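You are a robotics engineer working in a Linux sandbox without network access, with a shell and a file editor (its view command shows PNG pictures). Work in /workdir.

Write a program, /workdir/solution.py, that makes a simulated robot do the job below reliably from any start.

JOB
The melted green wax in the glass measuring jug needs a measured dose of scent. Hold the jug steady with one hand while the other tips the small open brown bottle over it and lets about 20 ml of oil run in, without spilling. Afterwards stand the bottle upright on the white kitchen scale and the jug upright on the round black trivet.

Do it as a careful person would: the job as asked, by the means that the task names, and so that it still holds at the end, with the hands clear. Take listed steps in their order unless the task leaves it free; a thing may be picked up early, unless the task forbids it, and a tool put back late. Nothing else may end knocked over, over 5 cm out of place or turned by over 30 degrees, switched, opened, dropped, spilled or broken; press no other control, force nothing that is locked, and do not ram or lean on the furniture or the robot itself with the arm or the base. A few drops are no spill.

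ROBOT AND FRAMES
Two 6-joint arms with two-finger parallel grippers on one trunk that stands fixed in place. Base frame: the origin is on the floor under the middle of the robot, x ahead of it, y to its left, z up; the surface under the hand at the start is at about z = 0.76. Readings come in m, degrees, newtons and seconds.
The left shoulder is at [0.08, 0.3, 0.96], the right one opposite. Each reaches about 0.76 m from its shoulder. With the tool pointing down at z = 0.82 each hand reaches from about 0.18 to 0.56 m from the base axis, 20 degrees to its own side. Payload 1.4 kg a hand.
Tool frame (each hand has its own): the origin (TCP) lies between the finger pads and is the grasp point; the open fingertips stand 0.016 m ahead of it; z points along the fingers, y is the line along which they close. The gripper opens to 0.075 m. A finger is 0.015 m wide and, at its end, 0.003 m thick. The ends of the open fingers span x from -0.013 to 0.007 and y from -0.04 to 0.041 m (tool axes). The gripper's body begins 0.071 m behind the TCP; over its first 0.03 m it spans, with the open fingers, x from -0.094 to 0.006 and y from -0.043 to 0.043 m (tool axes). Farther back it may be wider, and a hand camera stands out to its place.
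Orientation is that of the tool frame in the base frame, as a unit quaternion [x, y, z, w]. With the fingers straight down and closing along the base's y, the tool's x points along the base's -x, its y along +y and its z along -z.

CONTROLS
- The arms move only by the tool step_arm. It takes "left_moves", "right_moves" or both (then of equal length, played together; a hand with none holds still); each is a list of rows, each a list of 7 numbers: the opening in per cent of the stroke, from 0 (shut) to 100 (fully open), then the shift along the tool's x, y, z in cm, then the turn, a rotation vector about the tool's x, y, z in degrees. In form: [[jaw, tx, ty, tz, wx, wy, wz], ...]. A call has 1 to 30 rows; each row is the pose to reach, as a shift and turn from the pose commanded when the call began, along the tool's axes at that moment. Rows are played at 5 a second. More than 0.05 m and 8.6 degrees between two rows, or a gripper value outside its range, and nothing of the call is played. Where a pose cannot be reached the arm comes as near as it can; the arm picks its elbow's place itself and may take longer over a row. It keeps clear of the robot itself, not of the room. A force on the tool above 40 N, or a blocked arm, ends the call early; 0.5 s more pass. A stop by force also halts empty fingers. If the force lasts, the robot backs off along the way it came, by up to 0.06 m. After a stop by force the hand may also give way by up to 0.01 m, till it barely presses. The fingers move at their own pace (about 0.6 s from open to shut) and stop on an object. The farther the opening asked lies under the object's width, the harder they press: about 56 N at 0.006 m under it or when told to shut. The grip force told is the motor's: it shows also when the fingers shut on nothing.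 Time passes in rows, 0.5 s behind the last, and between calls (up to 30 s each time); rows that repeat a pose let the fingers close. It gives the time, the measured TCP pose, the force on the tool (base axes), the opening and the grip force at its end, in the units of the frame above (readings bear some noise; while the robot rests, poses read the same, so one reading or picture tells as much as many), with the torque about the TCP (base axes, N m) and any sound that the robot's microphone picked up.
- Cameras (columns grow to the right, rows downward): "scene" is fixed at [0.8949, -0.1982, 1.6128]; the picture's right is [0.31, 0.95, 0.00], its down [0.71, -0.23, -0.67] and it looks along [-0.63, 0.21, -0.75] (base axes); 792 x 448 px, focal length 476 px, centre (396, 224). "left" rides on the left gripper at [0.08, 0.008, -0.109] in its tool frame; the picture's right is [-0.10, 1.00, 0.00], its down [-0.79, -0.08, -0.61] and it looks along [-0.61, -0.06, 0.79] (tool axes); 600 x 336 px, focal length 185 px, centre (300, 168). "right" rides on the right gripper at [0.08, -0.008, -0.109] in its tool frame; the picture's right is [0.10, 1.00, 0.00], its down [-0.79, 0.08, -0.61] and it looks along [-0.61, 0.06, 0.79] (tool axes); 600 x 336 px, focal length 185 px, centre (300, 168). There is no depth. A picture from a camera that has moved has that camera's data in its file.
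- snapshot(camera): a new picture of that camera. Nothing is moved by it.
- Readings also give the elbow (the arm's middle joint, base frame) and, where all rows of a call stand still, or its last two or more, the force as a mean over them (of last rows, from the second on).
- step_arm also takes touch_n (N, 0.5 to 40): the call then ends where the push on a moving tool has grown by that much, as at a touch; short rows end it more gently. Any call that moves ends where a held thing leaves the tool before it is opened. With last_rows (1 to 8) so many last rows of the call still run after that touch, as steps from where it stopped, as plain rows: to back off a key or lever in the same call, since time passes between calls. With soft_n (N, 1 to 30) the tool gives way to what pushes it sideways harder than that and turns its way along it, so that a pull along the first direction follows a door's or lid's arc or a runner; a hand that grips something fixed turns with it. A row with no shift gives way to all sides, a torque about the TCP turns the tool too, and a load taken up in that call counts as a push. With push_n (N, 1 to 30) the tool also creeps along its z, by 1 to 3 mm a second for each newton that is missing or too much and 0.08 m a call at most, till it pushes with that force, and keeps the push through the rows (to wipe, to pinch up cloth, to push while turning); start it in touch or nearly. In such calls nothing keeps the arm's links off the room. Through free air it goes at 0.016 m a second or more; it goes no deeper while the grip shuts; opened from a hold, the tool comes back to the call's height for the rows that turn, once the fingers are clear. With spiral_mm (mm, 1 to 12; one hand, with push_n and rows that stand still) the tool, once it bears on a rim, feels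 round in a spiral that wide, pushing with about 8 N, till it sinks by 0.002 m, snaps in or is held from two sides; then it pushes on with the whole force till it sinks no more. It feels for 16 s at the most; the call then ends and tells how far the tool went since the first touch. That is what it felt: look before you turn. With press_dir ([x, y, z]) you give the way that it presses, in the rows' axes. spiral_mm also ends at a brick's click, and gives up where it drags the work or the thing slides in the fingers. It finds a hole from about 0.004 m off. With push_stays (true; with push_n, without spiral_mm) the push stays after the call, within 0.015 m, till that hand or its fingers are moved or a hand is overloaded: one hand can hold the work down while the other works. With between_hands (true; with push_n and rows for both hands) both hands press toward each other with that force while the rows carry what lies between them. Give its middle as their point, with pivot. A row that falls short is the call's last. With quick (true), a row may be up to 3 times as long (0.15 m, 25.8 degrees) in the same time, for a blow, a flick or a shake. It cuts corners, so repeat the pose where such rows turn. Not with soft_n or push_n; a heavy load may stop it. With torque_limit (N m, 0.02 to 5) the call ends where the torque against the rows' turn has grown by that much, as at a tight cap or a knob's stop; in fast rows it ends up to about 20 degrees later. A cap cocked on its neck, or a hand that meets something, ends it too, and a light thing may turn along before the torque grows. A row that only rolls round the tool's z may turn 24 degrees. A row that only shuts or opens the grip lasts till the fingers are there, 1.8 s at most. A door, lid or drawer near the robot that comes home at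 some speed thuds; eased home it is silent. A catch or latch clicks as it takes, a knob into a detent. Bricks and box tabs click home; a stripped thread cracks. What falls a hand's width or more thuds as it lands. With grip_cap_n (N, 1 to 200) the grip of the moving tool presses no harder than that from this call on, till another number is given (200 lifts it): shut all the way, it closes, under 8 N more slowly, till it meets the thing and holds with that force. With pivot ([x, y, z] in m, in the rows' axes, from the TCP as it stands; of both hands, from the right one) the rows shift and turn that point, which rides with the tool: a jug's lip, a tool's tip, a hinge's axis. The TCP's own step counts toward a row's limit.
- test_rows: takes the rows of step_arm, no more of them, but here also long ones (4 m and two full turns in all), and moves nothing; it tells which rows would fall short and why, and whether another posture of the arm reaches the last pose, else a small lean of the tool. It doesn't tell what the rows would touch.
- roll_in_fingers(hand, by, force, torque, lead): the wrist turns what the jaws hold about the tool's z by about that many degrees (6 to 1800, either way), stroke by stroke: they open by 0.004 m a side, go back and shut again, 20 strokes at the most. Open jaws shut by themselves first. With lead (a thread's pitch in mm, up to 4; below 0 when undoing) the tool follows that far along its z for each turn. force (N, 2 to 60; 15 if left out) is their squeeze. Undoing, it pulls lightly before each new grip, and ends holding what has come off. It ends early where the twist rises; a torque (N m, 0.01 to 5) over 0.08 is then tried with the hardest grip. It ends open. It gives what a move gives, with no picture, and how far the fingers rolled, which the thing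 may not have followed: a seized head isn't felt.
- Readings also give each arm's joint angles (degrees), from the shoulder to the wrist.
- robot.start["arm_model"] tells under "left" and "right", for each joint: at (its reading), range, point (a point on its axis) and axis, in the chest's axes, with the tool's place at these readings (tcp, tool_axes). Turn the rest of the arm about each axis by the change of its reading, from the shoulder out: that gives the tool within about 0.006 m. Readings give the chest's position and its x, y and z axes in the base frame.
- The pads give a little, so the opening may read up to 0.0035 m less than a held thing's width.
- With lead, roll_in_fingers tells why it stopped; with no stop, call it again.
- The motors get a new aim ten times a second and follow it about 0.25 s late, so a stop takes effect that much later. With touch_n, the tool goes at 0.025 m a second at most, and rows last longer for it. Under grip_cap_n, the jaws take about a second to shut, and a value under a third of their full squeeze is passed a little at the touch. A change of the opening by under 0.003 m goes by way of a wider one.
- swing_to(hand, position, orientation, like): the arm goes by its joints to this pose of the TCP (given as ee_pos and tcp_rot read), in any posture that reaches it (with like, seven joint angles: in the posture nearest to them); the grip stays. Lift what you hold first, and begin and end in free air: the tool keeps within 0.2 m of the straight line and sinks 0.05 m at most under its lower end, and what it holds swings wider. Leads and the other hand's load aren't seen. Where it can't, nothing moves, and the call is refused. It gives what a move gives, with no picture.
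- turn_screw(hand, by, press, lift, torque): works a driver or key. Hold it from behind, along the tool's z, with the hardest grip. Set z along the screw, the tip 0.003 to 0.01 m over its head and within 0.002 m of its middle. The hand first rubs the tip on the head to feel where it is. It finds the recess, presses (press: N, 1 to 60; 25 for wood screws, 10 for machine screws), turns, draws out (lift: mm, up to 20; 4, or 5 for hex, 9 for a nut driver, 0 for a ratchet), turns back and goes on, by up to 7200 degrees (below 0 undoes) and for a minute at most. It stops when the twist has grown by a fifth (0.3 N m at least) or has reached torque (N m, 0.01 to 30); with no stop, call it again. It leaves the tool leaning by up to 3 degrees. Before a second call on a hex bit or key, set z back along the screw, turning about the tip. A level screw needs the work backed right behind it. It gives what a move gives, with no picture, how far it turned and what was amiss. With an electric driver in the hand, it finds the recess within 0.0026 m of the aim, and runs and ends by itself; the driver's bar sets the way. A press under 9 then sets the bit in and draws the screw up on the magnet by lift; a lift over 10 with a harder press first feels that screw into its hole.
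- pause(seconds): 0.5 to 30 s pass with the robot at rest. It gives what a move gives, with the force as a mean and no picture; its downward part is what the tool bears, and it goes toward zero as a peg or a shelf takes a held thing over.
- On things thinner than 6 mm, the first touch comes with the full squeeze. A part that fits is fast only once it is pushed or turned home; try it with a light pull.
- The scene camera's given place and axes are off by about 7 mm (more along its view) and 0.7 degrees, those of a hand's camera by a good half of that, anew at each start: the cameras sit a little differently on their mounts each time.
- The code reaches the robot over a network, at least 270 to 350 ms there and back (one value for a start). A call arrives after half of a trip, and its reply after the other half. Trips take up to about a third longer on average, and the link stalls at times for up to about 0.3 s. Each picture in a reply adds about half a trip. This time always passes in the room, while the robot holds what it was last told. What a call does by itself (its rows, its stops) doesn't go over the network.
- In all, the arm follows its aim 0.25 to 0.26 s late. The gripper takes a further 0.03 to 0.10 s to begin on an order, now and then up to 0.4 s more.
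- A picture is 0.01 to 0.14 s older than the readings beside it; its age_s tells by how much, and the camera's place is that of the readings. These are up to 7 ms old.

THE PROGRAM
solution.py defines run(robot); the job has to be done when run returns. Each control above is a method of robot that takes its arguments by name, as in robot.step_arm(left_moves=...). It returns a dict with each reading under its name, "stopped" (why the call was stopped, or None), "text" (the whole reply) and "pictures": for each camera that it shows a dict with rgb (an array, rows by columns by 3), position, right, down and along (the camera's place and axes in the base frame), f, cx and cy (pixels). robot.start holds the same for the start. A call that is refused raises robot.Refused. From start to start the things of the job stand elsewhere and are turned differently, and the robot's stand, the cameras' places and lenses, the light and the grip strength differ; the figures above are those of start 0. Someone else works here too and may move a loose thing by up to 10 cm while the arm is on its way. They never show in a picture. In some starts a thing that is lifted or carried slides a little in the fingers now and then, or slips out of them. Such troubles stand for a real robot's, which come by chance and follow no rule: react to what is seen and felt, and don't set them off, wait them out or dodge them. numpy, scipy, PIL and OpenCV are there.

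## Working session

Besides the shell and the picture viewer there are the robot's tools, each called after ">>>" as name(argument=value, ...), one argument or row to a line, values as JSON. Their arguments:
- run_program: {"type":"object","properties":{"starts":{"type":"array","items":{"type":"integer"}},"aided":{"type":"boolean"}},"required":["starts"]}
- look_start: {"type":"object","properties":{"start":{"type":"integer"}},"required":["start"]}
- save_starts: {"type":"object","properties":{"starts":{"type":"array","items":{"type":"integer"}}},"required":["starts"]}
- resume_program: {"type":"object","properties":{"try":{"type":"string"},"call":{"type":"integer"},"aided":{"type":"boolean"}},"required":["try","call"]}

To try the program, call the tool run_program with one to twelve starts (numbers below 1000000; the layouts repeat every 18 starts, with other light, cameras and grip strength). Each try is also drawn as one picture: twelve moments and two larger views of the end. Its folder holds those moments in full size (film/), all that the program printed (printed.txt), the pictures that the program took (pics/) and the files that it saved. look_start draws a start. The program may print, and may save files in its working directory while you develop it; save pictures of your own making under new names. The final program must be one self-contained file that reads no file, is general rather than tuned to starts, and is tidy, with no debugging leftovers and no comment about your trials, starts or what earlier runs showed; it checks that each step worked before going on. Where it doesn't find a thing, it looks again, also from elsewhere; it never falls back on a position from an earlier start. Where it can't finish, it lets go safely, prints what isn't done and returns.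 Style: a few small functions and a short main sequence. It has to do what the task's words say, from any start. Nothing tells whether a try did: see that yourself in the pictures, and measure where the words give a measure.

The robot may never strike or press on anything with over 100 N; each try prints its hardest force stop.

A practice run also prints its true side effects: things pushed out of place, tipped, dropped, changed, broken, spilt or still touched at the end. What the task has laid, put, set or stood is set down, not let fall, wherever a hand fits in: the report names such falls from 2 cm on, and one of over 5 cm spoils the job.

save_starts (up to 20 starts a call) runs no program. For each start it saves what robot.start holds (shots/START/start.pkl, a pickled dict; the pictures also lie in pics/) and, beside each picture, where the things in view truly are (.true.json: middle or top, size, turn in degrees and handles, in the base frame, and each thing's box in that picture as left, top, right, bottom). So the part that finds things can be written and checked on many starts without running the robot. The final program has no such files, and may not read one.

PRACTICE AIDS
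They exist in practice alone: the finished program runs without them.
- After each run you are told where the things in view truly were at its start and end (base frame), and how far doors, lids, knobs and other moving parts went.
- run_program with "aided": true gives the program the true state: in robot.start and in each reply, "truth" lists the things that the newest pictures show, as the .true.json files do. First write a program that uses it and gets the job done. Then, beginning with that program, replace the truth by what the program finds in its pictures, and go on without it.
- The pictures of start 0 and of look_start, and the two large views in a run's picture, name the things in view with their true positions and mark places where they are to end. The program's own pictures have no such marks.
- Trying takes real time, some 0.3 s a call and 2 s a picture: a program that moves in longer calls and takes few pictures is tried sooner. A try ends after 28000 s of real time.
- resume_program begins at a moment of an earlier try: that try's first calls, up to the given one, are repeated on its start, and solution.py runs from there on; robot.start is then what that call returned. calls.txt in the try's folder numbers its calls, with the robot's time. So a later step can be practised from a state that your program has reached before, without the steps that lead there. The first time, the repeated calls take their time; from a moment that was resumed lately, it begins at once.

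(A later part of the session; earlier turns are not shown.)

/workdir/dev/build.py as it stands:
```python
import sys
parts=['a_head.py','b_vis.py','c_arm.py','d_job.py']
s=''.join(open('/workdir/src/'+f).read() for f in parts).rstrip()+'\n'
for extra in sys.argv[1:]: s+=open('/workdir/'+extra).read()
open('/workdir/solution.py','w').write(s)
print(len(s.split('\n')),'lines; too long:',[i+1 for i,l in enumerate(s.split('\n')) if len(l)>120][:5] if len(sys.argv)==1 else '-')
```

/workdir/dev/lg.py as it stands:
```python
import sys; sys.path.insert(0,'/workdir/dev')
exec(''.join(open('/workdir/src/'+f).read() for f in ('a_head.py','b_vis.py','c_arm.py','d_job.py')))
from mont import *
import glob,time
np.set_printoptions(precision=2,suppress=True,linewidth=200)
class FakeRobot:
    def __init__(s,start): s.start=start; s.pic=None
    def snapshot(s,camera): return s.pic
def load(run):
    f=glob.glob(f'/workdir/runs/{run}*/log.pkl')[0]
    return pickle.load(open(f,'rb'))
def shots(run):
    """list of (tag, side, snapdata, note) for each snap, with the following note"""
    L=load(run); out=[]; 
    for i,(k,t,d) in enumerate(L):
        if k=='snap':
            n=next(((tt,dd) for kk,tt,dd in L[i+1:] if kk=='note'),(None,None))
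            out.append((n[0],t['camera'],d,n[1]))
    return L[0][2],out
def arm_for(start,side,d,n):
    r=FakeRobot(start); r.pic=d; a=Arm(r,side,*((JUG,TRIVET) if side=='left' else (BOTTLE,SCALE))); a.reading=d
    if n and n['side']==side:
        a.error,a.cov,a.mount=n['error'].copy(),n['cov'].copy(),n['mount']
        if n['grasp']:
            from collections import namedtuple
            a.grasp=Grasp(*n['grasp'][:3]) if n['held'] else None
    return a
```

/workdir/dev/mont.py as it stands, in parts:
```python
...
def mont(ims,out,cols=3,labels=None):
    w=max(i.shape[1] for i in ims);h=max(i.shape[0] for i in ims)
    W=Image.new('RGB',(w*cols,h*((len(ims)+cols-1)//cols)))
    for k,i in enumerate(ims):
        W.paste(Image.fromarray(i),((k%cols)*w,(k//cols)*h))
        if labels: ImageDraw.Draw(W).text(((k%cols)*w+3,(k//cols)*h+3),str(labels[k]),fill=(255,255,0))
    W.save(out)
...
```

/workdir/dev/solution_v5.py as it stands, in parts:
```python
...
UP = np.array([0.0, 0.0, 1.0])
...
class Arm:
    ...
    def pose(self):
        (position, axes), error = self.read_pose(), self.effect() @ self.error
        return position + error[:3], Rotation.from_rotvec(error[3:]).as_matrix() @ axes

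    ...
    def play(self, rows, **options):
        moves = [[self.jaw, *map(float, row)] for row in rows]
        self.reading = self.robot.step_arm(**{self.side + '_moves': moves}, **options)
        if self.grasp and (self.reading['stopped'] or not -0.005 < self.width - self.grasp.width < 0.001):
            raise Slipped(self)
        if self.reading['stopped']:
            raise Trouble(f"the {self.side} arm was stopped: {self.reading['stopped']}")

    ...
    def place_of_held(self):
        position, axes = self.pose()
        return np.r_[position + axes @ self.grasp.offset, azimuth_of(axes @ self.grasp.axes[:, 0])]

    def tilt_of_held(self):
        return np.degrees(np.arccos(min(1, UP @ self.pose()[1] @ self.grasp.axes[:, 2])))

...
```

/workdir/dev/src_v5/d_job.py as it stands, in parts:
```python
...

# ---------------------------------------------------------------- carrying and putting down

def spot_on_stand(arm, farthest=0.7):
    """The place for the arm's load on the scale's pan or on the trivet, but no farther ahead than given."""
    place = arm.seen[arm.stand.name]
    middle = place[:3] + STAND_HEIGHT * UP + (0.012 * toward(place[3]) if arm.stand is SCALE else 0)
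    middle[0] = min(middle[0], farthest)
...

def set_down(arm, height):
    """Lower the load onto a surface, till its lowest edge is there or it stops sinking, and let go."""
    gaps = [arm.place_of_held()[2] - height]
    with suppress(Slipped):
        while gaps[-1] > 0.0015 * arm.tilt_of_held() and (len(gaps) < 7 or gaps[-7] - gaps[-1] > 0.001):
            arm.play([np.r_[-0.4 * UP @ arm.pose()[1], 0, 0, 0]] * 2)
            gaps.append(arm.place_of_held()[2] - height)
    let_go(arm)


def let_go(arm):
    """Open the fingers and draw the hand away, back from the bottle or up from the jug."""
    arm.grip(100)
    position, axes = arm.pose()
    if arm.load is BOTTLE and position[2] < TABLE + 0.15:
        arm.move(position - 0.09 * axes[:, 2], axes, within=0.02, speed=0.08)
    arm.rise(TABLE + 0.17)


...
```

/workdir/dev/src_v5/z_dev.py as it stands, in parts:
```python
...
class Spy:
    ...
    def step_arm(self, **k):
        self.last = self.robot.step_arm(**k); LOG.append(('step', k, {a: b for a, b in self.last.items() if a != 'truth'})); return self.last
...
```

View /tmp/m.png

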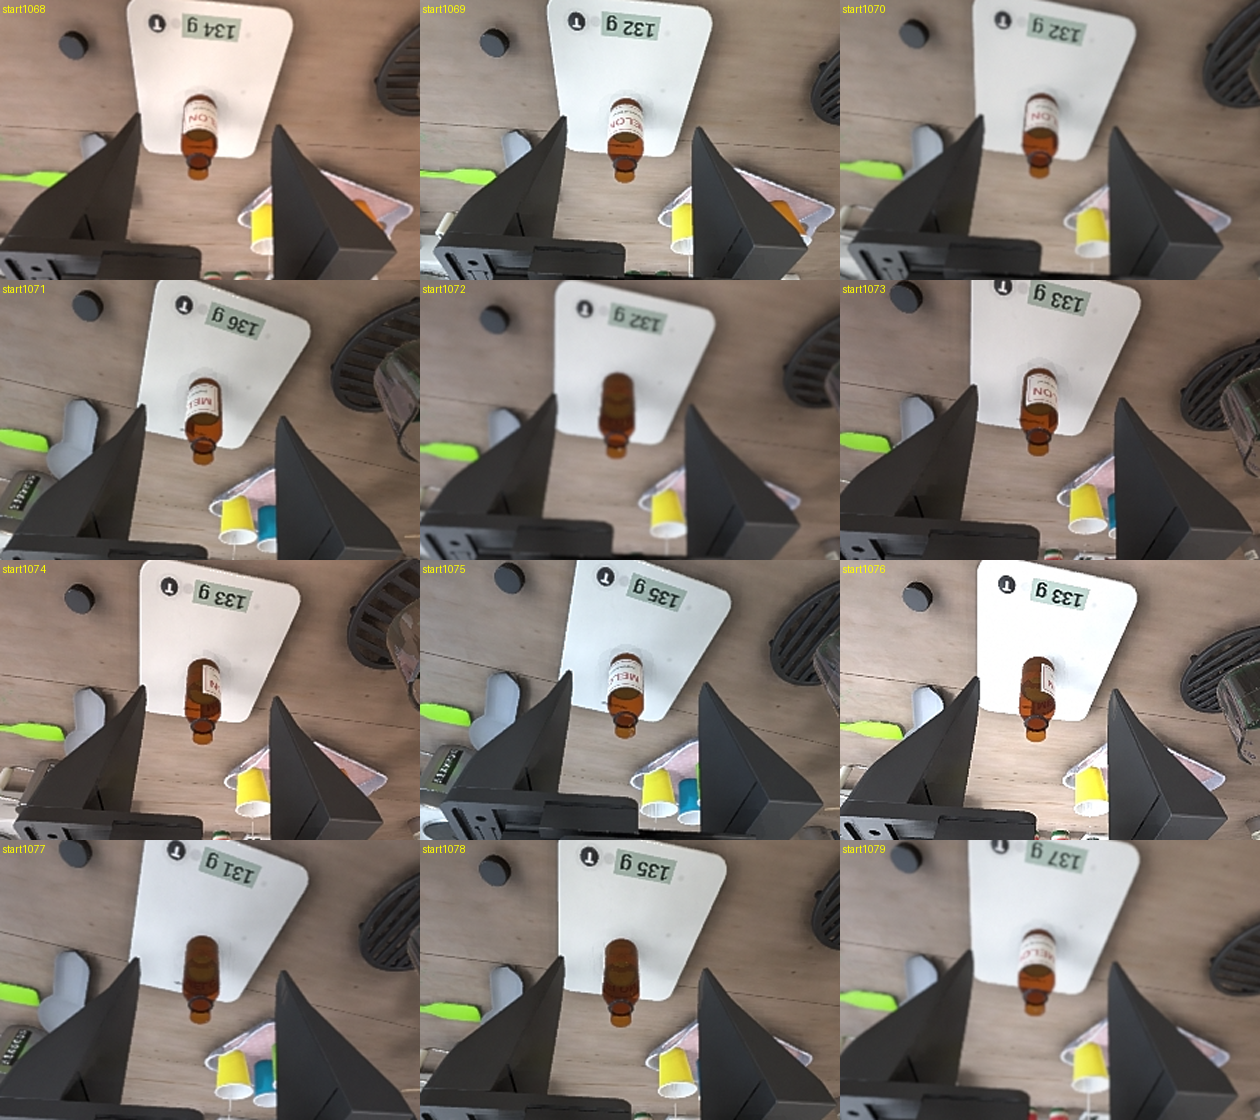

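View /workdir/runs/032_start1074/film.png

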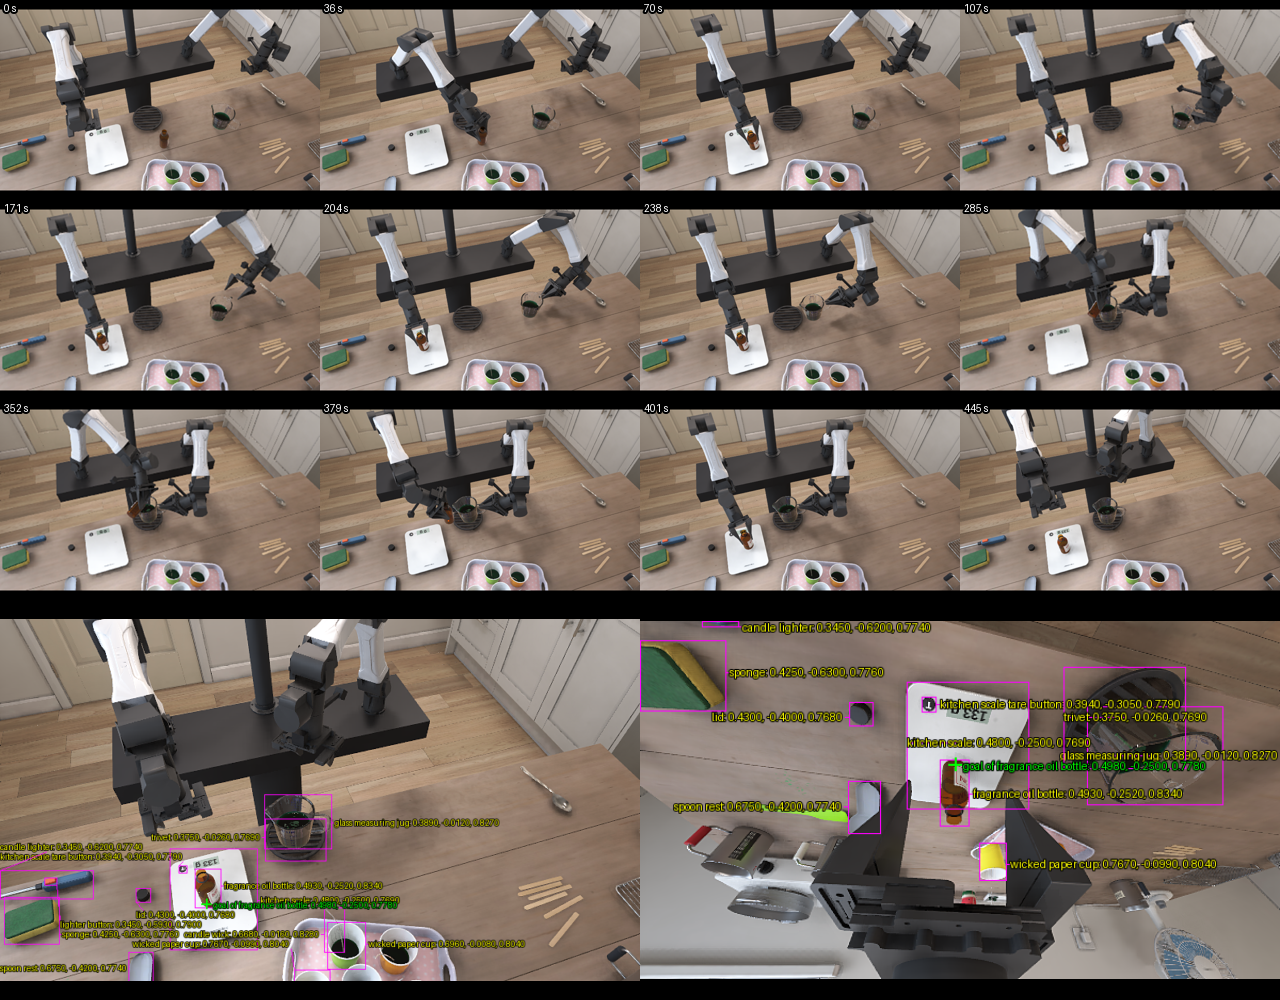

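```bash
cd /workdir; sed -n 78,120p runs/032_start1074/calls.txt; python3 - <<'E'
exec(open('/workdir/dev/lg.py').read())
from PIL import Image
ims=[];lab=[]
for n in ('087_left','090_left','092_left','121_left'):
    im=np.array(Image.open(f'runs/032_start1074/pics/{n}.png').convert('RGB')); ims.append(im); lab.append(n)
for n in ('113_scene','116_scene'):
    im=np.array(Image.open(f'runs/032_start1074/pics/{n}.png').convert('RGB'))[60:396,192:792]; ims.append(im); lab.append(n)
mont(ims,'/tmp/m.png',2,lab)
E
```

```text
78 103.0 s step_arm
79 104.3 s step_arm
80 104.6 s snapshot
81 106.7 s step_arm
82 107.0 s snapshot
83 109.4 s step_arm
84 109.7 s snapshot
85 112.1 s step_arm
86 118.9 s step_arm
87 120.2 s step_arm
88 121.5 s step_arm
89 122.7 s step_arm
90 124.0 s step_arm
91 125.2 s step_arm
92 126.5 s step_arm
93 127.7 s step_arm
94 129.0 s step_arm
95 130.2 s step_arm
96 131.5 s step_arm
97 132.8 s step_arm
98 134.1 s step_arm
99 135.3 s step_arm
100 136.6 s step_arm
101 137.8 s step_arm
102 138.1 s snapshot
103 140.2 s step_arm
104 142.4 s step_arm
105 142.8 s snapshot
106 144.4 s step_arm
107 151.3 s step_arm
108 152.3 s step_arm
109 152.7 s snapshot
110 156.1 s step_arm
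111 156.4 s snapshot
112 161.0 s step_arm
113 161.3 s snapshot
114 167.5 s step_arm
115 168.8 s step_arm
116 169.1 s snapshot
117 171.1 s step_arm
118 171.4 s snapshot
119 173.7 s step_arm
120 174.2 s snapshot
```

View /tmp/m.png

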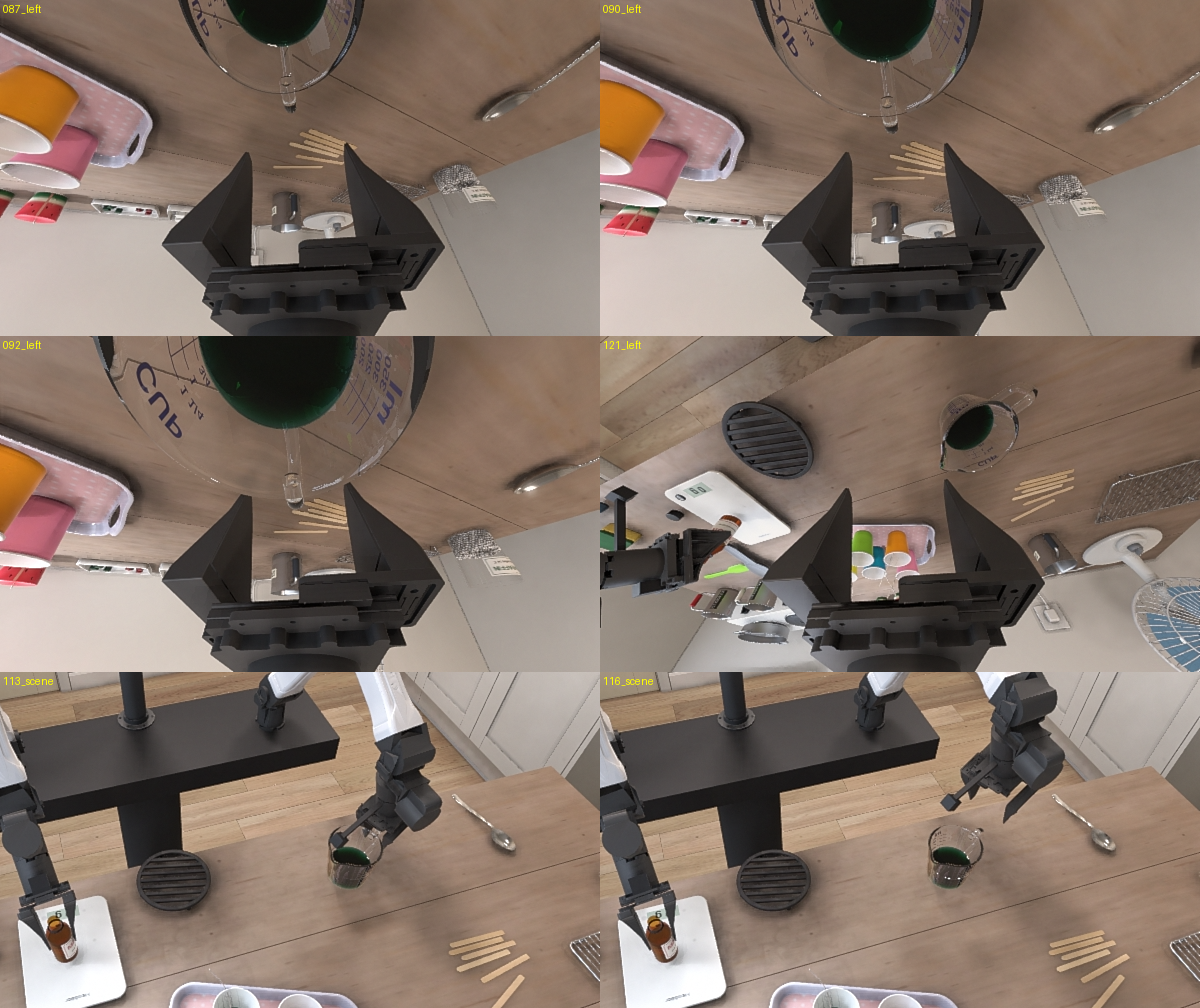

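```bash
cd /workdir && grep -h "release" runs/02[89]*/notes.txt runs/030*/notes.txt | awk '{print $3,$5,$6,$7,$9,$10,$11,$12,$13,$14,$15,$16}' | sort -k1,1 -k4,4n | head -70; cat dev/downs.py; cat > solution.py <<'E'
def run(robot):
    s = robot.start
    print({k: s[k] for k in s if k.startswith('left') or k in ('time_s', 'stopped')})
E
```

```text
l w12.0 Fz -5.3 jug z2 off [-1. 7. -1.] t3 az+2
l w12.2 Fz -3.8 jug z3 off [-1. 3. 0.] t4 az-1
l w11.6 Fz -3.7 jug z3 off [-2. 2. -1.] t4 az-2
l w12.2 Fz -3.5 jug z4 off [-1. 7. 0.] t4 az+2
l w0.2 Fz -3.1 jug z63 off [ 12. -66. 64.] t36
l w12.2 Fz -3.0 jug z2 off [-7. -6. 0.] t2 az-3
l w12.2 Fz -1.6 jug z18 off [-1. -4. -1.] t1 az-0
l w11.9 Fz -1.4 jug z19 off [-3. -4. 0.] t1 az+0
l w12.1 Fz -1.4 jug z19 off [-3. -4. -0.] t1 az-0
l w11.9 Fz -1.3 jug z19 off [-1. -4. -0.] t1 az-1
l w11.9 Fz -1.2 jug z22 off [-2. -7. 2.] t2 az-1
l w0.0 Fz -1.1 jug z75 off [ 19. -64. 76.] t36
l w0.0 Fz -1.0 jug z77 off [-12. -84. 77.] t0 az-8
l w0.0 Fz -0.8 jug z74 off [-11. -84. 74.] t0 az-7
l w11.9 Fz -0.8 jug z19 off [-6. -5. -1.] t2 az-1
l w0.3 Fz -0.7 jug z72 off [ 1. -87. 72.] t0
l w0.0 Fz -0.5 jug z53 off [ 4. -52. 53.] t0
l w0.1 Fz -0.1 jug z73 off [ 4. -86. 73.] t0
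l w11.9 Fz -0.1 jug z22 off [ 2. -4. 2.] t2
l w12.0 Fz -0.1 jug z21 off [-1. -8. 1.] t2 az-0
l w12.2 Fz -0.1 jug z20 off [ 0. -6. 1.] t2
l w12.2 Fz 0.0 jug z2 off [-6. 0. 1.] t1 az-2
l w12.1 Fz 0.1 jug z3 off [-6. -2. 1.] t2 az-3
l w0.0 Fz 0.2 jug z84 off [ 11. -80. 85.] t32
l w11.7 Fz 0.8 jug z2 off [-6. 1. 1.] t2 az-2
l w0.0 Fz 1.0 jug z65 off [ 20. -55. 66.] t36
l w0.0 Fz 1.1 jug z84 off [ 28. -75. 84.] t0
l w11.9 Fz 1.3 jug z24 off [ 0. -7. 4.] t2
l w12.2 Fz 1.4 jug z4 off [-4. -3. 1.] t3 az-1
l w0.0 Fz 1.6 jug z77 off [-86. -75. 90.] t82 az-61
l w11.9 Fz 1.6 jug z2 off [-6. -2. -0.] t2 az-2
l w12.1 Fz 2.1 jug z3 off [-1. 2. -0.] t3 az-1
l w12.1 Fz 3.4 jug z2 off [ 2. -3. 0.] t3
l w12.3 Fz 4.1 jug z1 off [ 3. 1. -1.] t3
l w12.0 Fz 4.2 jug z26 off [ -4. -10. 7.] t2
l w12.1 Fz 4.6 jug z1 off [ 6. 0. -2.] t4
r w0.0 Fz -1.5 bottle z40 off [ -33. -107. 76.] t90
r w20.2 Fz -1.4 bottle z7 off [8. 3. 6.] t4 
r w40.0 Fz -0.3 bottle z19 off [4. 2. 0.] t1 
r w40.5 Fz 0.1 bottle z18 off [ 5. -1. -0.] t1
r w40.4 Fz 0.2 bottle z19 off [0. 1. 0.] t3 
r w40.3 Fz 0.5 bottle z19 off [5. 3. 0.] t1 
r w40.6 Fz 0.6 bottle z17 off [ 3. 1. -3.] t1
r w41.1 Fz 0.6 bottle z19 off [4. 1. 0.] t1 
r w20.3 Fz 0.7 bottle z7 off [13. -2. 6.] t5 
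r w41.1 Fz 0.7 bottle z18 off [ 5. 1. -5.] t1
r w20.4 Fz 0.9 bottle z18 off [ 5. -2. 5.] t4
r w40.0 Fz 0.9 bottle z18 off [ 5. 1. -5.] t4
r w40.6 Fz 1.0 bottle z15 off [ 2. 1. -4.] t2
r w40.1 Fz 1.3 bottle z18 off [ 7. 1. -6.] t1
r w40.0 Fz 1.5 bottle z17 off [ 3. 3. -1.] t4
r w41.0 Fz 1.6 bottle z18 off [ 1. -0. -0.] t1
r w41.1 Fz 1.7 bottle z19 off [-1. 0. 0.] t1 
r w40.8 Fz 1.8 bottle z16 off [ 1. 1. -4.] t1
r w40.8 Fz 2.1 bottle z19 off [ 3. -0. 0.] t1
r w40.2 Fz 2.3 bottle z17 off [ 2. 2. -1.] t1
r w41.0 Fz 2.3 bottle z19 off [4. 0. 0.] t2 
r w19.9 Fz 3.0 bottle z23 off [12. -0. 4.] t0 
r w18.4 Fz 3.2 bottle z24 off [25. 2. 5.] t5 
r w38.9 Fz 3.8 bottle z21 off [15. -0. 2.] t9 
r w40.0 Fz 6.2 bottle z35 off [-2. 0. 17.] t1 
r w42.3 Fz 7.6 bottle z46 off [ 6. -4. 26.] t18
r w41.5 Fz 9.0 bottle z41 off [14. -1. 22.] t17 
exec(open('/workdir/dev/lg.py').read())
import os
for f in sorted(sum((glob.glob(f'/workdir/runs/{r}*') for r in sys.argv[1:]),[])):
  run=os.path.basename(f); L=load(run); start=L[0][2]
  for i,(k,t,n) in enumerate(L):
    if k=='note' and t=='release':
        side=n['side']; seq=[]; j=i-1
        while j>0:
            kk,tt,d=L[j]; j-=1
            if kk!='step': continue
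            a=arm_for(start,side,d,n); m=tt.get(side+'_moves')
            seq.append('%.0f/%.0f/%.0f'%(1000*(a.place_of_held()[2]-TABLE),a.tilt_of_held(),d[side+'_force'][2]))
            if m is None or len(m)!=2 or m[0]!=m[1]: break
        T=n['truth'].get(a.load.name)
        print(run,side[0],'true z%.0f t%.0f:'%(1000*(T[2]-TABLE),T[4]) if T is not None else '',*seq[::-1])
```

>>> resume_program(
  try="runs/032_start1074",
  call=100,
  aided=true,
)

```text
start 1074: the program ran to its end; ended at 137 s after 0 calls; force stops 0; side effects: jug is still touched; scent is still touched; picture: runs/033_start1074/film.png
truly, at the start (base frame, m): glass measuring jug middle [0.526, 0.315, 0.809], turned -148.0 degrees; fragrance oil bottle middle [0.537, 0.007, 0.816], turned -148.0 degrees; kitchen scale pan top [0.498, -0.25, 0.778], turned -90.0 degrees; trivet top [0.375, -0.026, 0.778], turned 77.0 degrees; kitchen scale tare button middle [0.394, -0.305, 0.779], slid to -0.0 (shut 0.0, open 0.002); kitchen scale middle [0.48, -0.25, 0.769], turned -90.0 degrees; lid middle [0.43, -0.4, 0.768], turned -90.0 degrees; spoon middle [0.42, 0.67, 0.769], turned 5.0 degrees; candle lighter middle [0.345, -0.62, 0.774], turned -90.0 degrees; trivet middle [0.375, -0.026, 0.769], turned 77.0 degrees; lighter button middle [0.345, -0.593, 0.79], slid to -0.0 (shut 0.0, open 0.004); spoon rest middle [0.675, -0.42, 0.774], turned -6.0 degrees; sponge middle [0.425, -0.63, 0.776]; craft stick middle [0.67, 0.485, 0.761], turned -92.0 degrees; candle wick middle [0.668, -0.016, 0.828]; craft stick middle [0.682, 0.474, 0.761], turned -91.0 degrees
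truly, at the end (base frame, m): glass measuring jug middle [0.454, 0.335, 0.809], turned -68.0 degrees; fragrance oil bottle middle [0.491, -0.254, 0.85], turned -174.0 degrees; kitchen scale pan top [0.498, -0.25, 0.778], turned -90.0 degrees; trivet top [0.375, -0.026, 0.778], turned 77.0 degrees; kitchen scale middle [0.48, -0.25, 0.769], turned -90.0 degrees; lid middle [0.43, -0.4, 0.768], turned -90.0 degrees; trivet middle [0.375, -0.026, 0.769], turned 77.0 degrees; craft stick middle [0.67, 0.485, 0.761], turned -92.0 degrees; spoon rest middle [0.675, -0.42, 0.774], turned -6.0 degrees; craft stick middle [0.682, 0.474, 0.761], turned -91.0 degrees; craft stick middle [0.697, 0.491, 0.761], turned -90.0 degrees; candle wick middle [0.668, -0.016, 0.828]; craft stick middle [0.712, 0.469, 0.761], turned -88.0 degrees; spoon middle [0.42, 0.67, 0.769], turned 5.0 degrees; wicked paper cup middle [0.767, -0.099, 0.804], turned -65.0 degrees; wicked paper cup middle [0.696, -0.008, 0.804], turned -50.0 degrees
truly, parts that move: kitchen scale tare button slides from 0 (shut) to 2 (open) mm: -0 at the start, -0 to -0 on the way, -0 at the end; lighter button slides from 0 (shut) to 4 (open) mm: -0 at the start, -0 to -0 on the way, -0 at the end
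{'stopped': None, 'time_s': 136.6, 'left_ee_pos': [0.4423, 0.3797, 0.8501], 'left_tcp_rot': [0.835, -0.527, -0.111, -0.113], 'left_force': [-0.2, 0.9, 22.2], 'left_wrist_torque': [-0.58, 0.54, -0.07], 'left_grip_width': 0.0121, 'left_grasp_force': 53.7, 'left_joint angles': [-10.0, 29.1, 0.0, 96.8, 54.8, 108.3, 105.6], 'left_elbow': [0.2081, 0.327, 1.1924], "left joints allow a turn about the tool's z of": [230.0, -10.0]}
```

>>> resume_program(
  try="runs/032_start1074",
  call=101,
)

```text
start 1074: the program ran to its end; ended at 138 s after 0 calls; force stops 1, the hardest at 40 N; side effects: jug is still touched; scent is still touched; picture: runs/034_start1074/film.png
truly, at the start (base frame, m): glass measuring jug middle [0.526, 0.315, 0.809], turned -148.0 degrees; fragrance oil bottle middle [0.537, 0.007, 0.816], turned -148.0 degrees; kitchen scale pan top [0.498, -0.25, 0.778], turned -90.0 degrees; trivet top [0.375, -0.026, 0.778], turned 77.0 degrees; kitchen scale tare button middle [0.394, -0.305, 0.779], slid to -0.0 (shut 0.0, open 0.002); kitchen scale middle [0.48, -0.25, 0.769], turned -90.0 degrees; lid middle [0.43, -0.4, 0.768], turned -90.0 degrees; spoon middle [0.42, 0.67, 0.769], turned 5.0 degrees; candle lighter middle [0.345, -0.62, 0.774], turned -90.0 degrees; trivet middle [0.375, -0.026, 0.769], turned 77.0 degrees; lighter button middle [0.345, -0.593, 0.79], slid to -0.0 (shut 0.0, open 0.004); spoon rest middle [0.675, -0.42, 0.774], turned -6.0 degrees; sponge middle [0.425, -0.63, 0.776]; craft stick middle [0.67, 0.485, 0.761], turned -92.0 degrees; candle wick middle [0.668, -0.016, 0.828]; craft stick middle [0.682, 0.474, 0.761], turned -91.0 degrees
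truly, at the end (base frame, m): glass measuring jug middle [0.454, 0.335, 0.809], turned -68.0 degrees; fragrance oil bottle middle [0.487, -0.254, 0.845], turned -174.0 degrees; kitchen scale pan top [0.498, -0.25, 0.778], turned -90.0 degrees; trivet top [0.375, -0.026, 0.778], turned 77.0 degrees; kitchen scale middle [0.48, -0.25, 0.769], turned -90.0 degrees; lid middle [0.43, -0.4, 0.768], turned -90.0 degrees; trivet middle [0.375, -0.026, 0.769], turned 77.0 degrees; craft stick middle [0.67, 0.485, 0.761], turned -92.0 degrees; craft stick middle [0.682, 0.474, 0.761], turned -91.0 degrees; spoon rest middle [0.675, -0.42, 0.774], turned -6.0 degrees; craft stick middle [0.697, 0.491, 0.761], turned -90.0 degrees; craft stick middle [0.712, 0.469, 0.761], turned -88.0 degrees; spoon middle [0.42, 0.67, 0.769], turned 5.0 degrees; candle wick middle [0.668, -0.016, 0.828]; wicked paper cup middle [0.767, -0.099, 0.804], turned -65.0 degrees; craft stick middle [0.737, 0.497, 0.761], turned -81.0 degrees
truly, parts that move: kitchen scale tare button slides from 0 (shut) to 2 (open) mm: -0 at the start, -0 to -0 on the way, -0 at the end; lighter button slides from 0 (shut) to 4 (open) mm: -0 at the start, -0 to -0 on the way, -0 at the end
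{'stopped': 'stopped in row 1 (left hand): the force on the tool passed its limit at 40 N (the readings are from after the stop); the commanded pose is now the measured one', 'time_s': 137.8, 'left_ee_pos': [0.4412, 0.3859, 0.8327], 'left_tcp_rot': [0.832, -0.528, -0.125, -0.116], 'left_force': [2.8, 0.1, -1.9], 'left_mean force': [-1.31, 1.68, 19.78], 'left_wrist_torque': [0.03, 0.05, 0.01], 'left_grip_width': 0.0404, 'left_grasp_force': 0.1, 'left_joint angles': [-10.4, 31.4, 0.0, 97.5, 52.6, 109.6, 105.2], 'left_elbow': [0.2115, 0.3278, 1.1843], "left joints allow a turn about the tool's z of": [230.0, -10.0]}
```

```bash
cd /workdir; python3 dev/downs.py 028 030 2>&1 | cut -c1-260
```

```text
028_start1030 l true z2 t2: 5/2/-3 4/2/-2 3/2/0
028_start1030 r true z18 t1: 32/0/-0 26/1/0 24/1/1 21/1/2 18/0/0
028_start1030 l true z19 t1: 33/0/-4 29/0/-3 26/0/-4 24/0/-3 20/1/-4 19/1/-2 19/1/-1
028_start1035 l true z3 t3: 5/2/-2 4/2/-0 4/2/1 3/2/2
028_start1035 r true z23 t1: 30/0/1 27/0/1 23/0/1 18/0/1
028_start1035 l true z20 t2: 35/1/-5 35/1/-3 31/1/-3 28/1/-2 24/1/-2 23/2/-2 23/2/-1 23/2/-0 22/3/-0
028_start1045 l true z-1 t36: 65/5/1
028_start1045 r true z18 t1: 30/0/-2 30/0/1 27/0/0 23/0/0 19/0/2 17/1/2
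028_start1046 l true z3 t3: 2/3/-5
028_start1046 r true z19 t1: 32/0/-3 32/0/-0 31/1/2 27/1/1 22/0/1 20/1/2 16/0/2
028_start1046 l true z20 t2: 30/1/-4 30/1/-4 28/1/-3 24/1/-2 22/1/-3 22/2/-2 22/2/-1 21/2/-0
028_start1049 l true z2 t2: 2/2/-3
028_start1049 r true z18 t4: 30/1/1 28/1/1 23/1/0 22/0/3 17/0/2
028_start1049 l true z20 t2: 34/0/-4 31/0/-3 28/0/-4 24/0/-3 21/0/-2 20/1/-2 19/1/-1
028_start1052 l true z4 t4: 3/3/-4
028_start1052 r true z19 t2: 31/0/-1 27/0/0 24/0/1 22/0/1 19/0/0 15/0/1
028_start1052 l true z19 t2: 32/1/-5 29/1/-3 28/1/-3 27/1/-2 27/1/-1 27/2/-0 26/2/-1 26/3/0 25/3/1 25/3/-0 25/4/3 25/5/3 26/5/4
028_start1053 l true z3 t4: 3/3/-4
028_start1053 r true z24 t1: 29/0/-0 27/0/0 23/0/1 18/0/1
028_start1053 l true z19 t2: 31/0/-4 31/1/-3 27/1/-4 23/1/-4 21/1/-2 21/1/-2 21/2/-0 20/2/-0
028_start1054 l true z3 t3: 7/3/-2 7/3/-1 7/3/1 4/3/1
028_start1054 r true z23 t4: 35/1/1 33/1/-1 30/1/1 25/1/1 22/1/1 18/1/1
028_start1054 l true z20 t2: 30/0/-5 29/0/-3 27/1/-2 27/1/-3 26/2/-0 26/3/-0 25/3/0 25/4/1 24/5/1
030_start0 r true z0 t4: 7/5/-1
030_start0 l true z3 t4: 12/2/-2 12/2/1 10/2/4 9/2/5 7/2/5 4/2/6 1/2/5
030_start0 l true z0 t0: 72/6/-1
030_start0 r true z19 t1: 33/0/-2 35/1/1 30/0/1 25/0/2 22/0/1 17/0/1
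030_start0 l true z19 t1: 30/0/-6 29/0/-4 28/0/-4 26/1/-2 23/0/-3 20/1/-2 19/1/-1
030_start2 r true z19 t18: 46/3/-0 46/3/2 46/3/4 46/4/6 46/5/6 46/6/6 46/7/8
030_start2 l true z4 t4: 4/3/-4
030_start2 l true z-1 t32: 84/7/0
030_start2 r true z18 t1: 35/0/-1 37/1/2 33/1/1 29/1/0 25/1/0 20/1/0 18/1/2
030_start4 r true z1 t5: 7/5/1
030_start4 l true z1 t2: 4/2/-2 3/2/-1 2/2/1
030_start4 l true z0 t0: 74/6/-1
030_start4 r true z18 t1: 34/0/-2 34/0/2 31/0/1 27/1/1 23/1/1 19/1/2 19/1/2
030_start4 l true z19 t1: 29/0/-4 26/0/-3 24/0/-3 20/0/-3 18/0/-2
030_start5 r true z19 t17: 42/3/1 42/3/3 42/3/6 42/4/6 42/5/7 41/6/7 41/7/9
030_start5 l true z2 t2: 5/2/-3 5/2/-1 4/2/1 2/2/2
030_start5 l true z-13 t82: 77/6/2
030_start5 r true z18 t1: 36/0/-2 36/1/1 32/1/0 27/1/1 23/1/2 19/1/-0
```

```bash
cd /workdir && cat > dev/airforce.py <<'E'
exec(open('/workdir/dev/lg.py').read())
import os
rows=[]
for f in sorted(glob.glob('/workdir/runs/*/log.pkl')):
  run=os.path.basename(os.path.dirname(f))
  if int(run[:3])<15: continue
  L=pickle.load(open(f,'rb')); start=L[0][2]
  for i,(k,t,n) in enumerate(L):
    if k=='note' and t=='release':
        side=n['side']; seq=[]; j=i-1
        while j>0:
            kk,tt,d=L[j]; j-=1
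            if kk!='step': continue
            m=tt.get(side+'_moves')
            if m is None or len(m)!=2 or m[0]!=m[1]: break
            seq.append((d[side+'_ee_pos'][2],d[side+'_force'][2]))
        seq=seq[::-1]
        if seq:
            zs=np.array([s[0] for s in seq]); fs=np.array([s[1] for s in seq])
            air=fs[zs>zs[-1]+0.005]
            rows.append((run,side,len(seq),air.max() if len(air) else np.nan,fs[-1]))
for side in ('left','right'):
    r=[x for x in rows if x[1]==side]
    print(side,len(r),'highest Fz while >5 mm above the end:',np.sort([x[3] for x in r if x[3]==x[3]])[-8:],' at release:',np.sort([x[4] for x in r])[-10:])
print([x for x in rows if x[3]>3.5 or x[4]>6])
E
python3 dev/airforce.py
```

```text
left 22 highest Fz while >5 mm above the end: [-2.5 -2.4 -2.1 -0.5 -0.3  0.1  1.   5.3]  at release: [0.8 1.3 1.4 1.6 2.1 3.2 3.4 4.1 4.2 4.6]
right 24 highest Fz while >5 mm above the end: [1.3 1.4 1.6 1.6 1.7 1.9 2.  2.1]  at release: [1.8 2.1 2.3 2.3 3.  3.2 3.8 6.2 7.6 9. ]
[('029_start0', 'right', 6, nan, np.float64(6.2)), ('030_start0', 'left', 6, np.float64(5.3), np.float64(4.6)), ('030_start2', 'right', 6, nan, np.float64(7.6)), ('030_start5', 'right', 6, nan, np.float64(9.0))]
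```

```bash
cd /workdir && python3 - <<'E'
p='src/d_job.py'; s=open(p).read()
old=s[s.index('def set_down('):s.index('def let_go(')]
new='''def set_down(arm, height):
    """Lower the load onto a surface, till its lowest edge is there, it stops sinking or it pushes back, and let go."""
    gaps = [arm.place_of_held()[2] - height]
    with suppress(Slipped):
        while gaps[-1] > 0.0015 * arm.tilt_of_held() and (len(gaps) < 7 or gaps[-7] - gaps[-1] > 0.001):
            arm.play([np.r_[-0.4 * UP @ arm.pose()[1], 0, 0, 0]] * 2)
            gaps.append(arm.place_of_held()[2] - height)
            if arm.reading[arm.side + '_force'][2] > STANDING:
                break
    let_go(arm)


'''
s=s.replace(old,new)
s=s.replace('''# ---------------------------------------------------------------- carrying and putting down

''','''# ---------------------------------------------------------------- carrying and putting down

STANDING = 6  # in N; so much upward force on the hand is more than the joints' friction: the load stands


''')
open(p,'w').write(s)
E
python3 dev/build.py && diff dev/solution_v5.py solution.py
sed -n 60,86p runs/032_start1074/calls.txt | tr '\n' ';'
```

```text
922 lines; too long: []
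734a735,737
> STANDING = 6  # in N; so much upward force on the hand is more than the joints' friction: the load stands
> 
> 
756c759
<     """Lower the load onto a surface, till its lowest edge is there or it stops sinking, and let go."""
---
>     """Lower the load onto a surface, till its lowest edge is there, it stops sinking or it pushes back, and let go."""
761a765,766
>             if arm.reading[arm.side + '_force'][2] > STANDING:
>                 break
60 72.7 s step_arm;61 73.8 s step_arm;62 74.1 s snapshot;63 74.8 s snapshot;64 76.6 s step_arm;65 77.7 s step_arm;66 78.1 s snapshot;67 78.7 s snapshot;68 80.8 s step_arm;69 85.8 s step_arm;70 86.2 s snapshot;71 86.8 s snapshot;72 90.0 s step_arm;73 90.4 s snapshot;74 95.0 s step_arm;75 95.3 s snapshot;76 100.0 s step_arm;77 100.3 s snapshot;78 103.0 s step_arm;79 104.3 s step_arm;80 104.6 s snapshot;81 106.7 s step_arm;82 107.0 s snapshot;83 109.4 s step_arm;84 109.7 s snapshot;85 112.1 s step_arm;86 118.9 s step_arm;
```

```bash
cd /workdir && cat > dev/z_down.py <<'E'

# ---- DEV: lowering only, ended by the force limit alone
def run(robot):
    start = robot.start
    for i in range(16):
        axes = Rotation.from_quat(start['left_tcp_rot']).as_matrix()
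        start = robot.step_arm(left_moves=[[0, *map(float, -0.4 * UP @ axes), 0, 0, 0]] * 2)
        print(i, start['left_ee_pos'][2], start['left_force'])
        if start['left_force'][2] > STANDING:
            break
    start = robot.step_arm(left_moves=[[100, 0, 0, 0, 0, 0, 0]] * 4, grip_cap_n=70)
    print('opened', start['left_ee_pos'][2], start['left_force'], start['stopped'])
E
python3 dev/build.py dev/z_down.py
```

```text
934 lines; too long: -
```

>>> resume_program(
  try="runs/032_start1074",
  call=86,
)

```text
start 1074: the program ran to its end; ended at 127 s after 6 calls; force stops 0; side effects: scent is still touched; picture: runs/035_start1074/film.png
truly, at the start (base frame, m): glass measuring jug middle [0.526, 0.315, 0.809], turned -148.0 degrees; fragrance oil bottle middle [0.537, 0.007, 0.816], turned -148.0 degrees; kitchen scale pan top [0.498, -0.25, 0.778], turned -90.0 degrees; trivet top [0.375, -0.026, 0.778], turned 77.0 degrees; kitchen scale tare button middle [0.394, -0.305, 0.779], slid to -0.0 (shut 0.0, open 0.002); kitchen scale middle [0.48, -0.25, 0.769], turned -90.0 degrees; lid middle [0.43, -0.4, 0.768], turned -90.0 degrees; spoon middle [0.42, 0.67, 0.769], turned 5.0 degrees; candle lighter middle [0.345, -0.62, 0.774], turned -90.0 degrees; trivet middle [0.375, -0.026, 0.769], turned 77.0 degrees; lighter button middle [0.345, -0.593, 0.79], slid to -0.0 (shut 0.0, open 0.004); spoon rest middle [0.675, -0.42, 0.774], turned -6.0 degrees; sponge middle [0.425, -0.63, 0.776]; craft stick middle [0.67, 0.485, 0.761], turned -92.0 degrees; candle wick middle [0.668, -0.016, 0.828]; craft stick middle [0.682, 0.474, 0.761], turned -91.0 degrees
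truly, at the end (base frame, m): glass measuring jug middle [0.454, 0.335, 0.809], turned -68.0 degrees; fragrance oil bottle middle [0.491, -0.254, 0.85], turned -174.0 degrees; kitchen scale pan top [0.498, -0.25, 0.778], turned -90.0 degrees; trivet top [0.375, -0.026, 0.778], turned 77.0 degrees; kitchen scale middle [0.48, -0.25, 0.769], turned -90.0 degrees; lid middle [0.43, -0.4, 0.768], turned -90.0 degrees; trivet middle [0.375, -0.026, 0.769], turned 77.0 degrees; craft stick middle [0.67, 0.485, 0.761], turned -92.0 degrees; spoon rest middle [0.675, -0.42, 0.774], turned -6.0 degrees; craft stick middle [0.682, 0.474, 0.761], turned -91.0 degrees; craft stick middle [0.697, 0.491, 0.761], turned -90.0 degrees; craft stick middle [0.712, 0.469, 0.761], turned -88.0 degrees; candle wick middle [0.668, -0.016, 0.828]; spoon middle [0.42, 0.67, 0.769], turned 5.0 degrees; wicked paper cup middle [0.767, -0.099, 0.804], turned -65.0 degrees; wicked paper cup middle [0.696, -0.008, 0.804], turned -50.0 degrees
truly, parts that move: kitchen scale tare button slides from 0 (shut) to 2 (open) mm: -0 at the start, -0 to -0 on the way, -0 at the end; lighter button slides from 0 (shut) to 4 (open) mm: -0 at the start, -0 to -0 on the way, -0 at the end
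0 0.8565 [3.8, 1.0, 1.0]
1 0.8546 [3.6, 1.5, 1.0]
2 0.8542 [4.1, 1.9, 3.6]
3 0.8538 [5.6, 1.5, 5.9]
4 0.8534 [5.7, 1.5, 7.6]
opened 0.846 [0.7, 0.3, 1.4] None
```

```bash
cd /workdir && python3 dev/build.py && cp solution.py dev/solution_v6.py && rm -rf dev/src_v6 && cp -r src dev/src_v6 && grep -n -i "truth\|pickle\|DEV\|open(" solution.py; tail -5 solution.py
```

```text
922 lines; too long: []
                break
    for arm in (right, left):
        with suppress(Trouble, robot.Refused):
            put_down(arm)
    print("Not done: " + "; ".join(steps))
```

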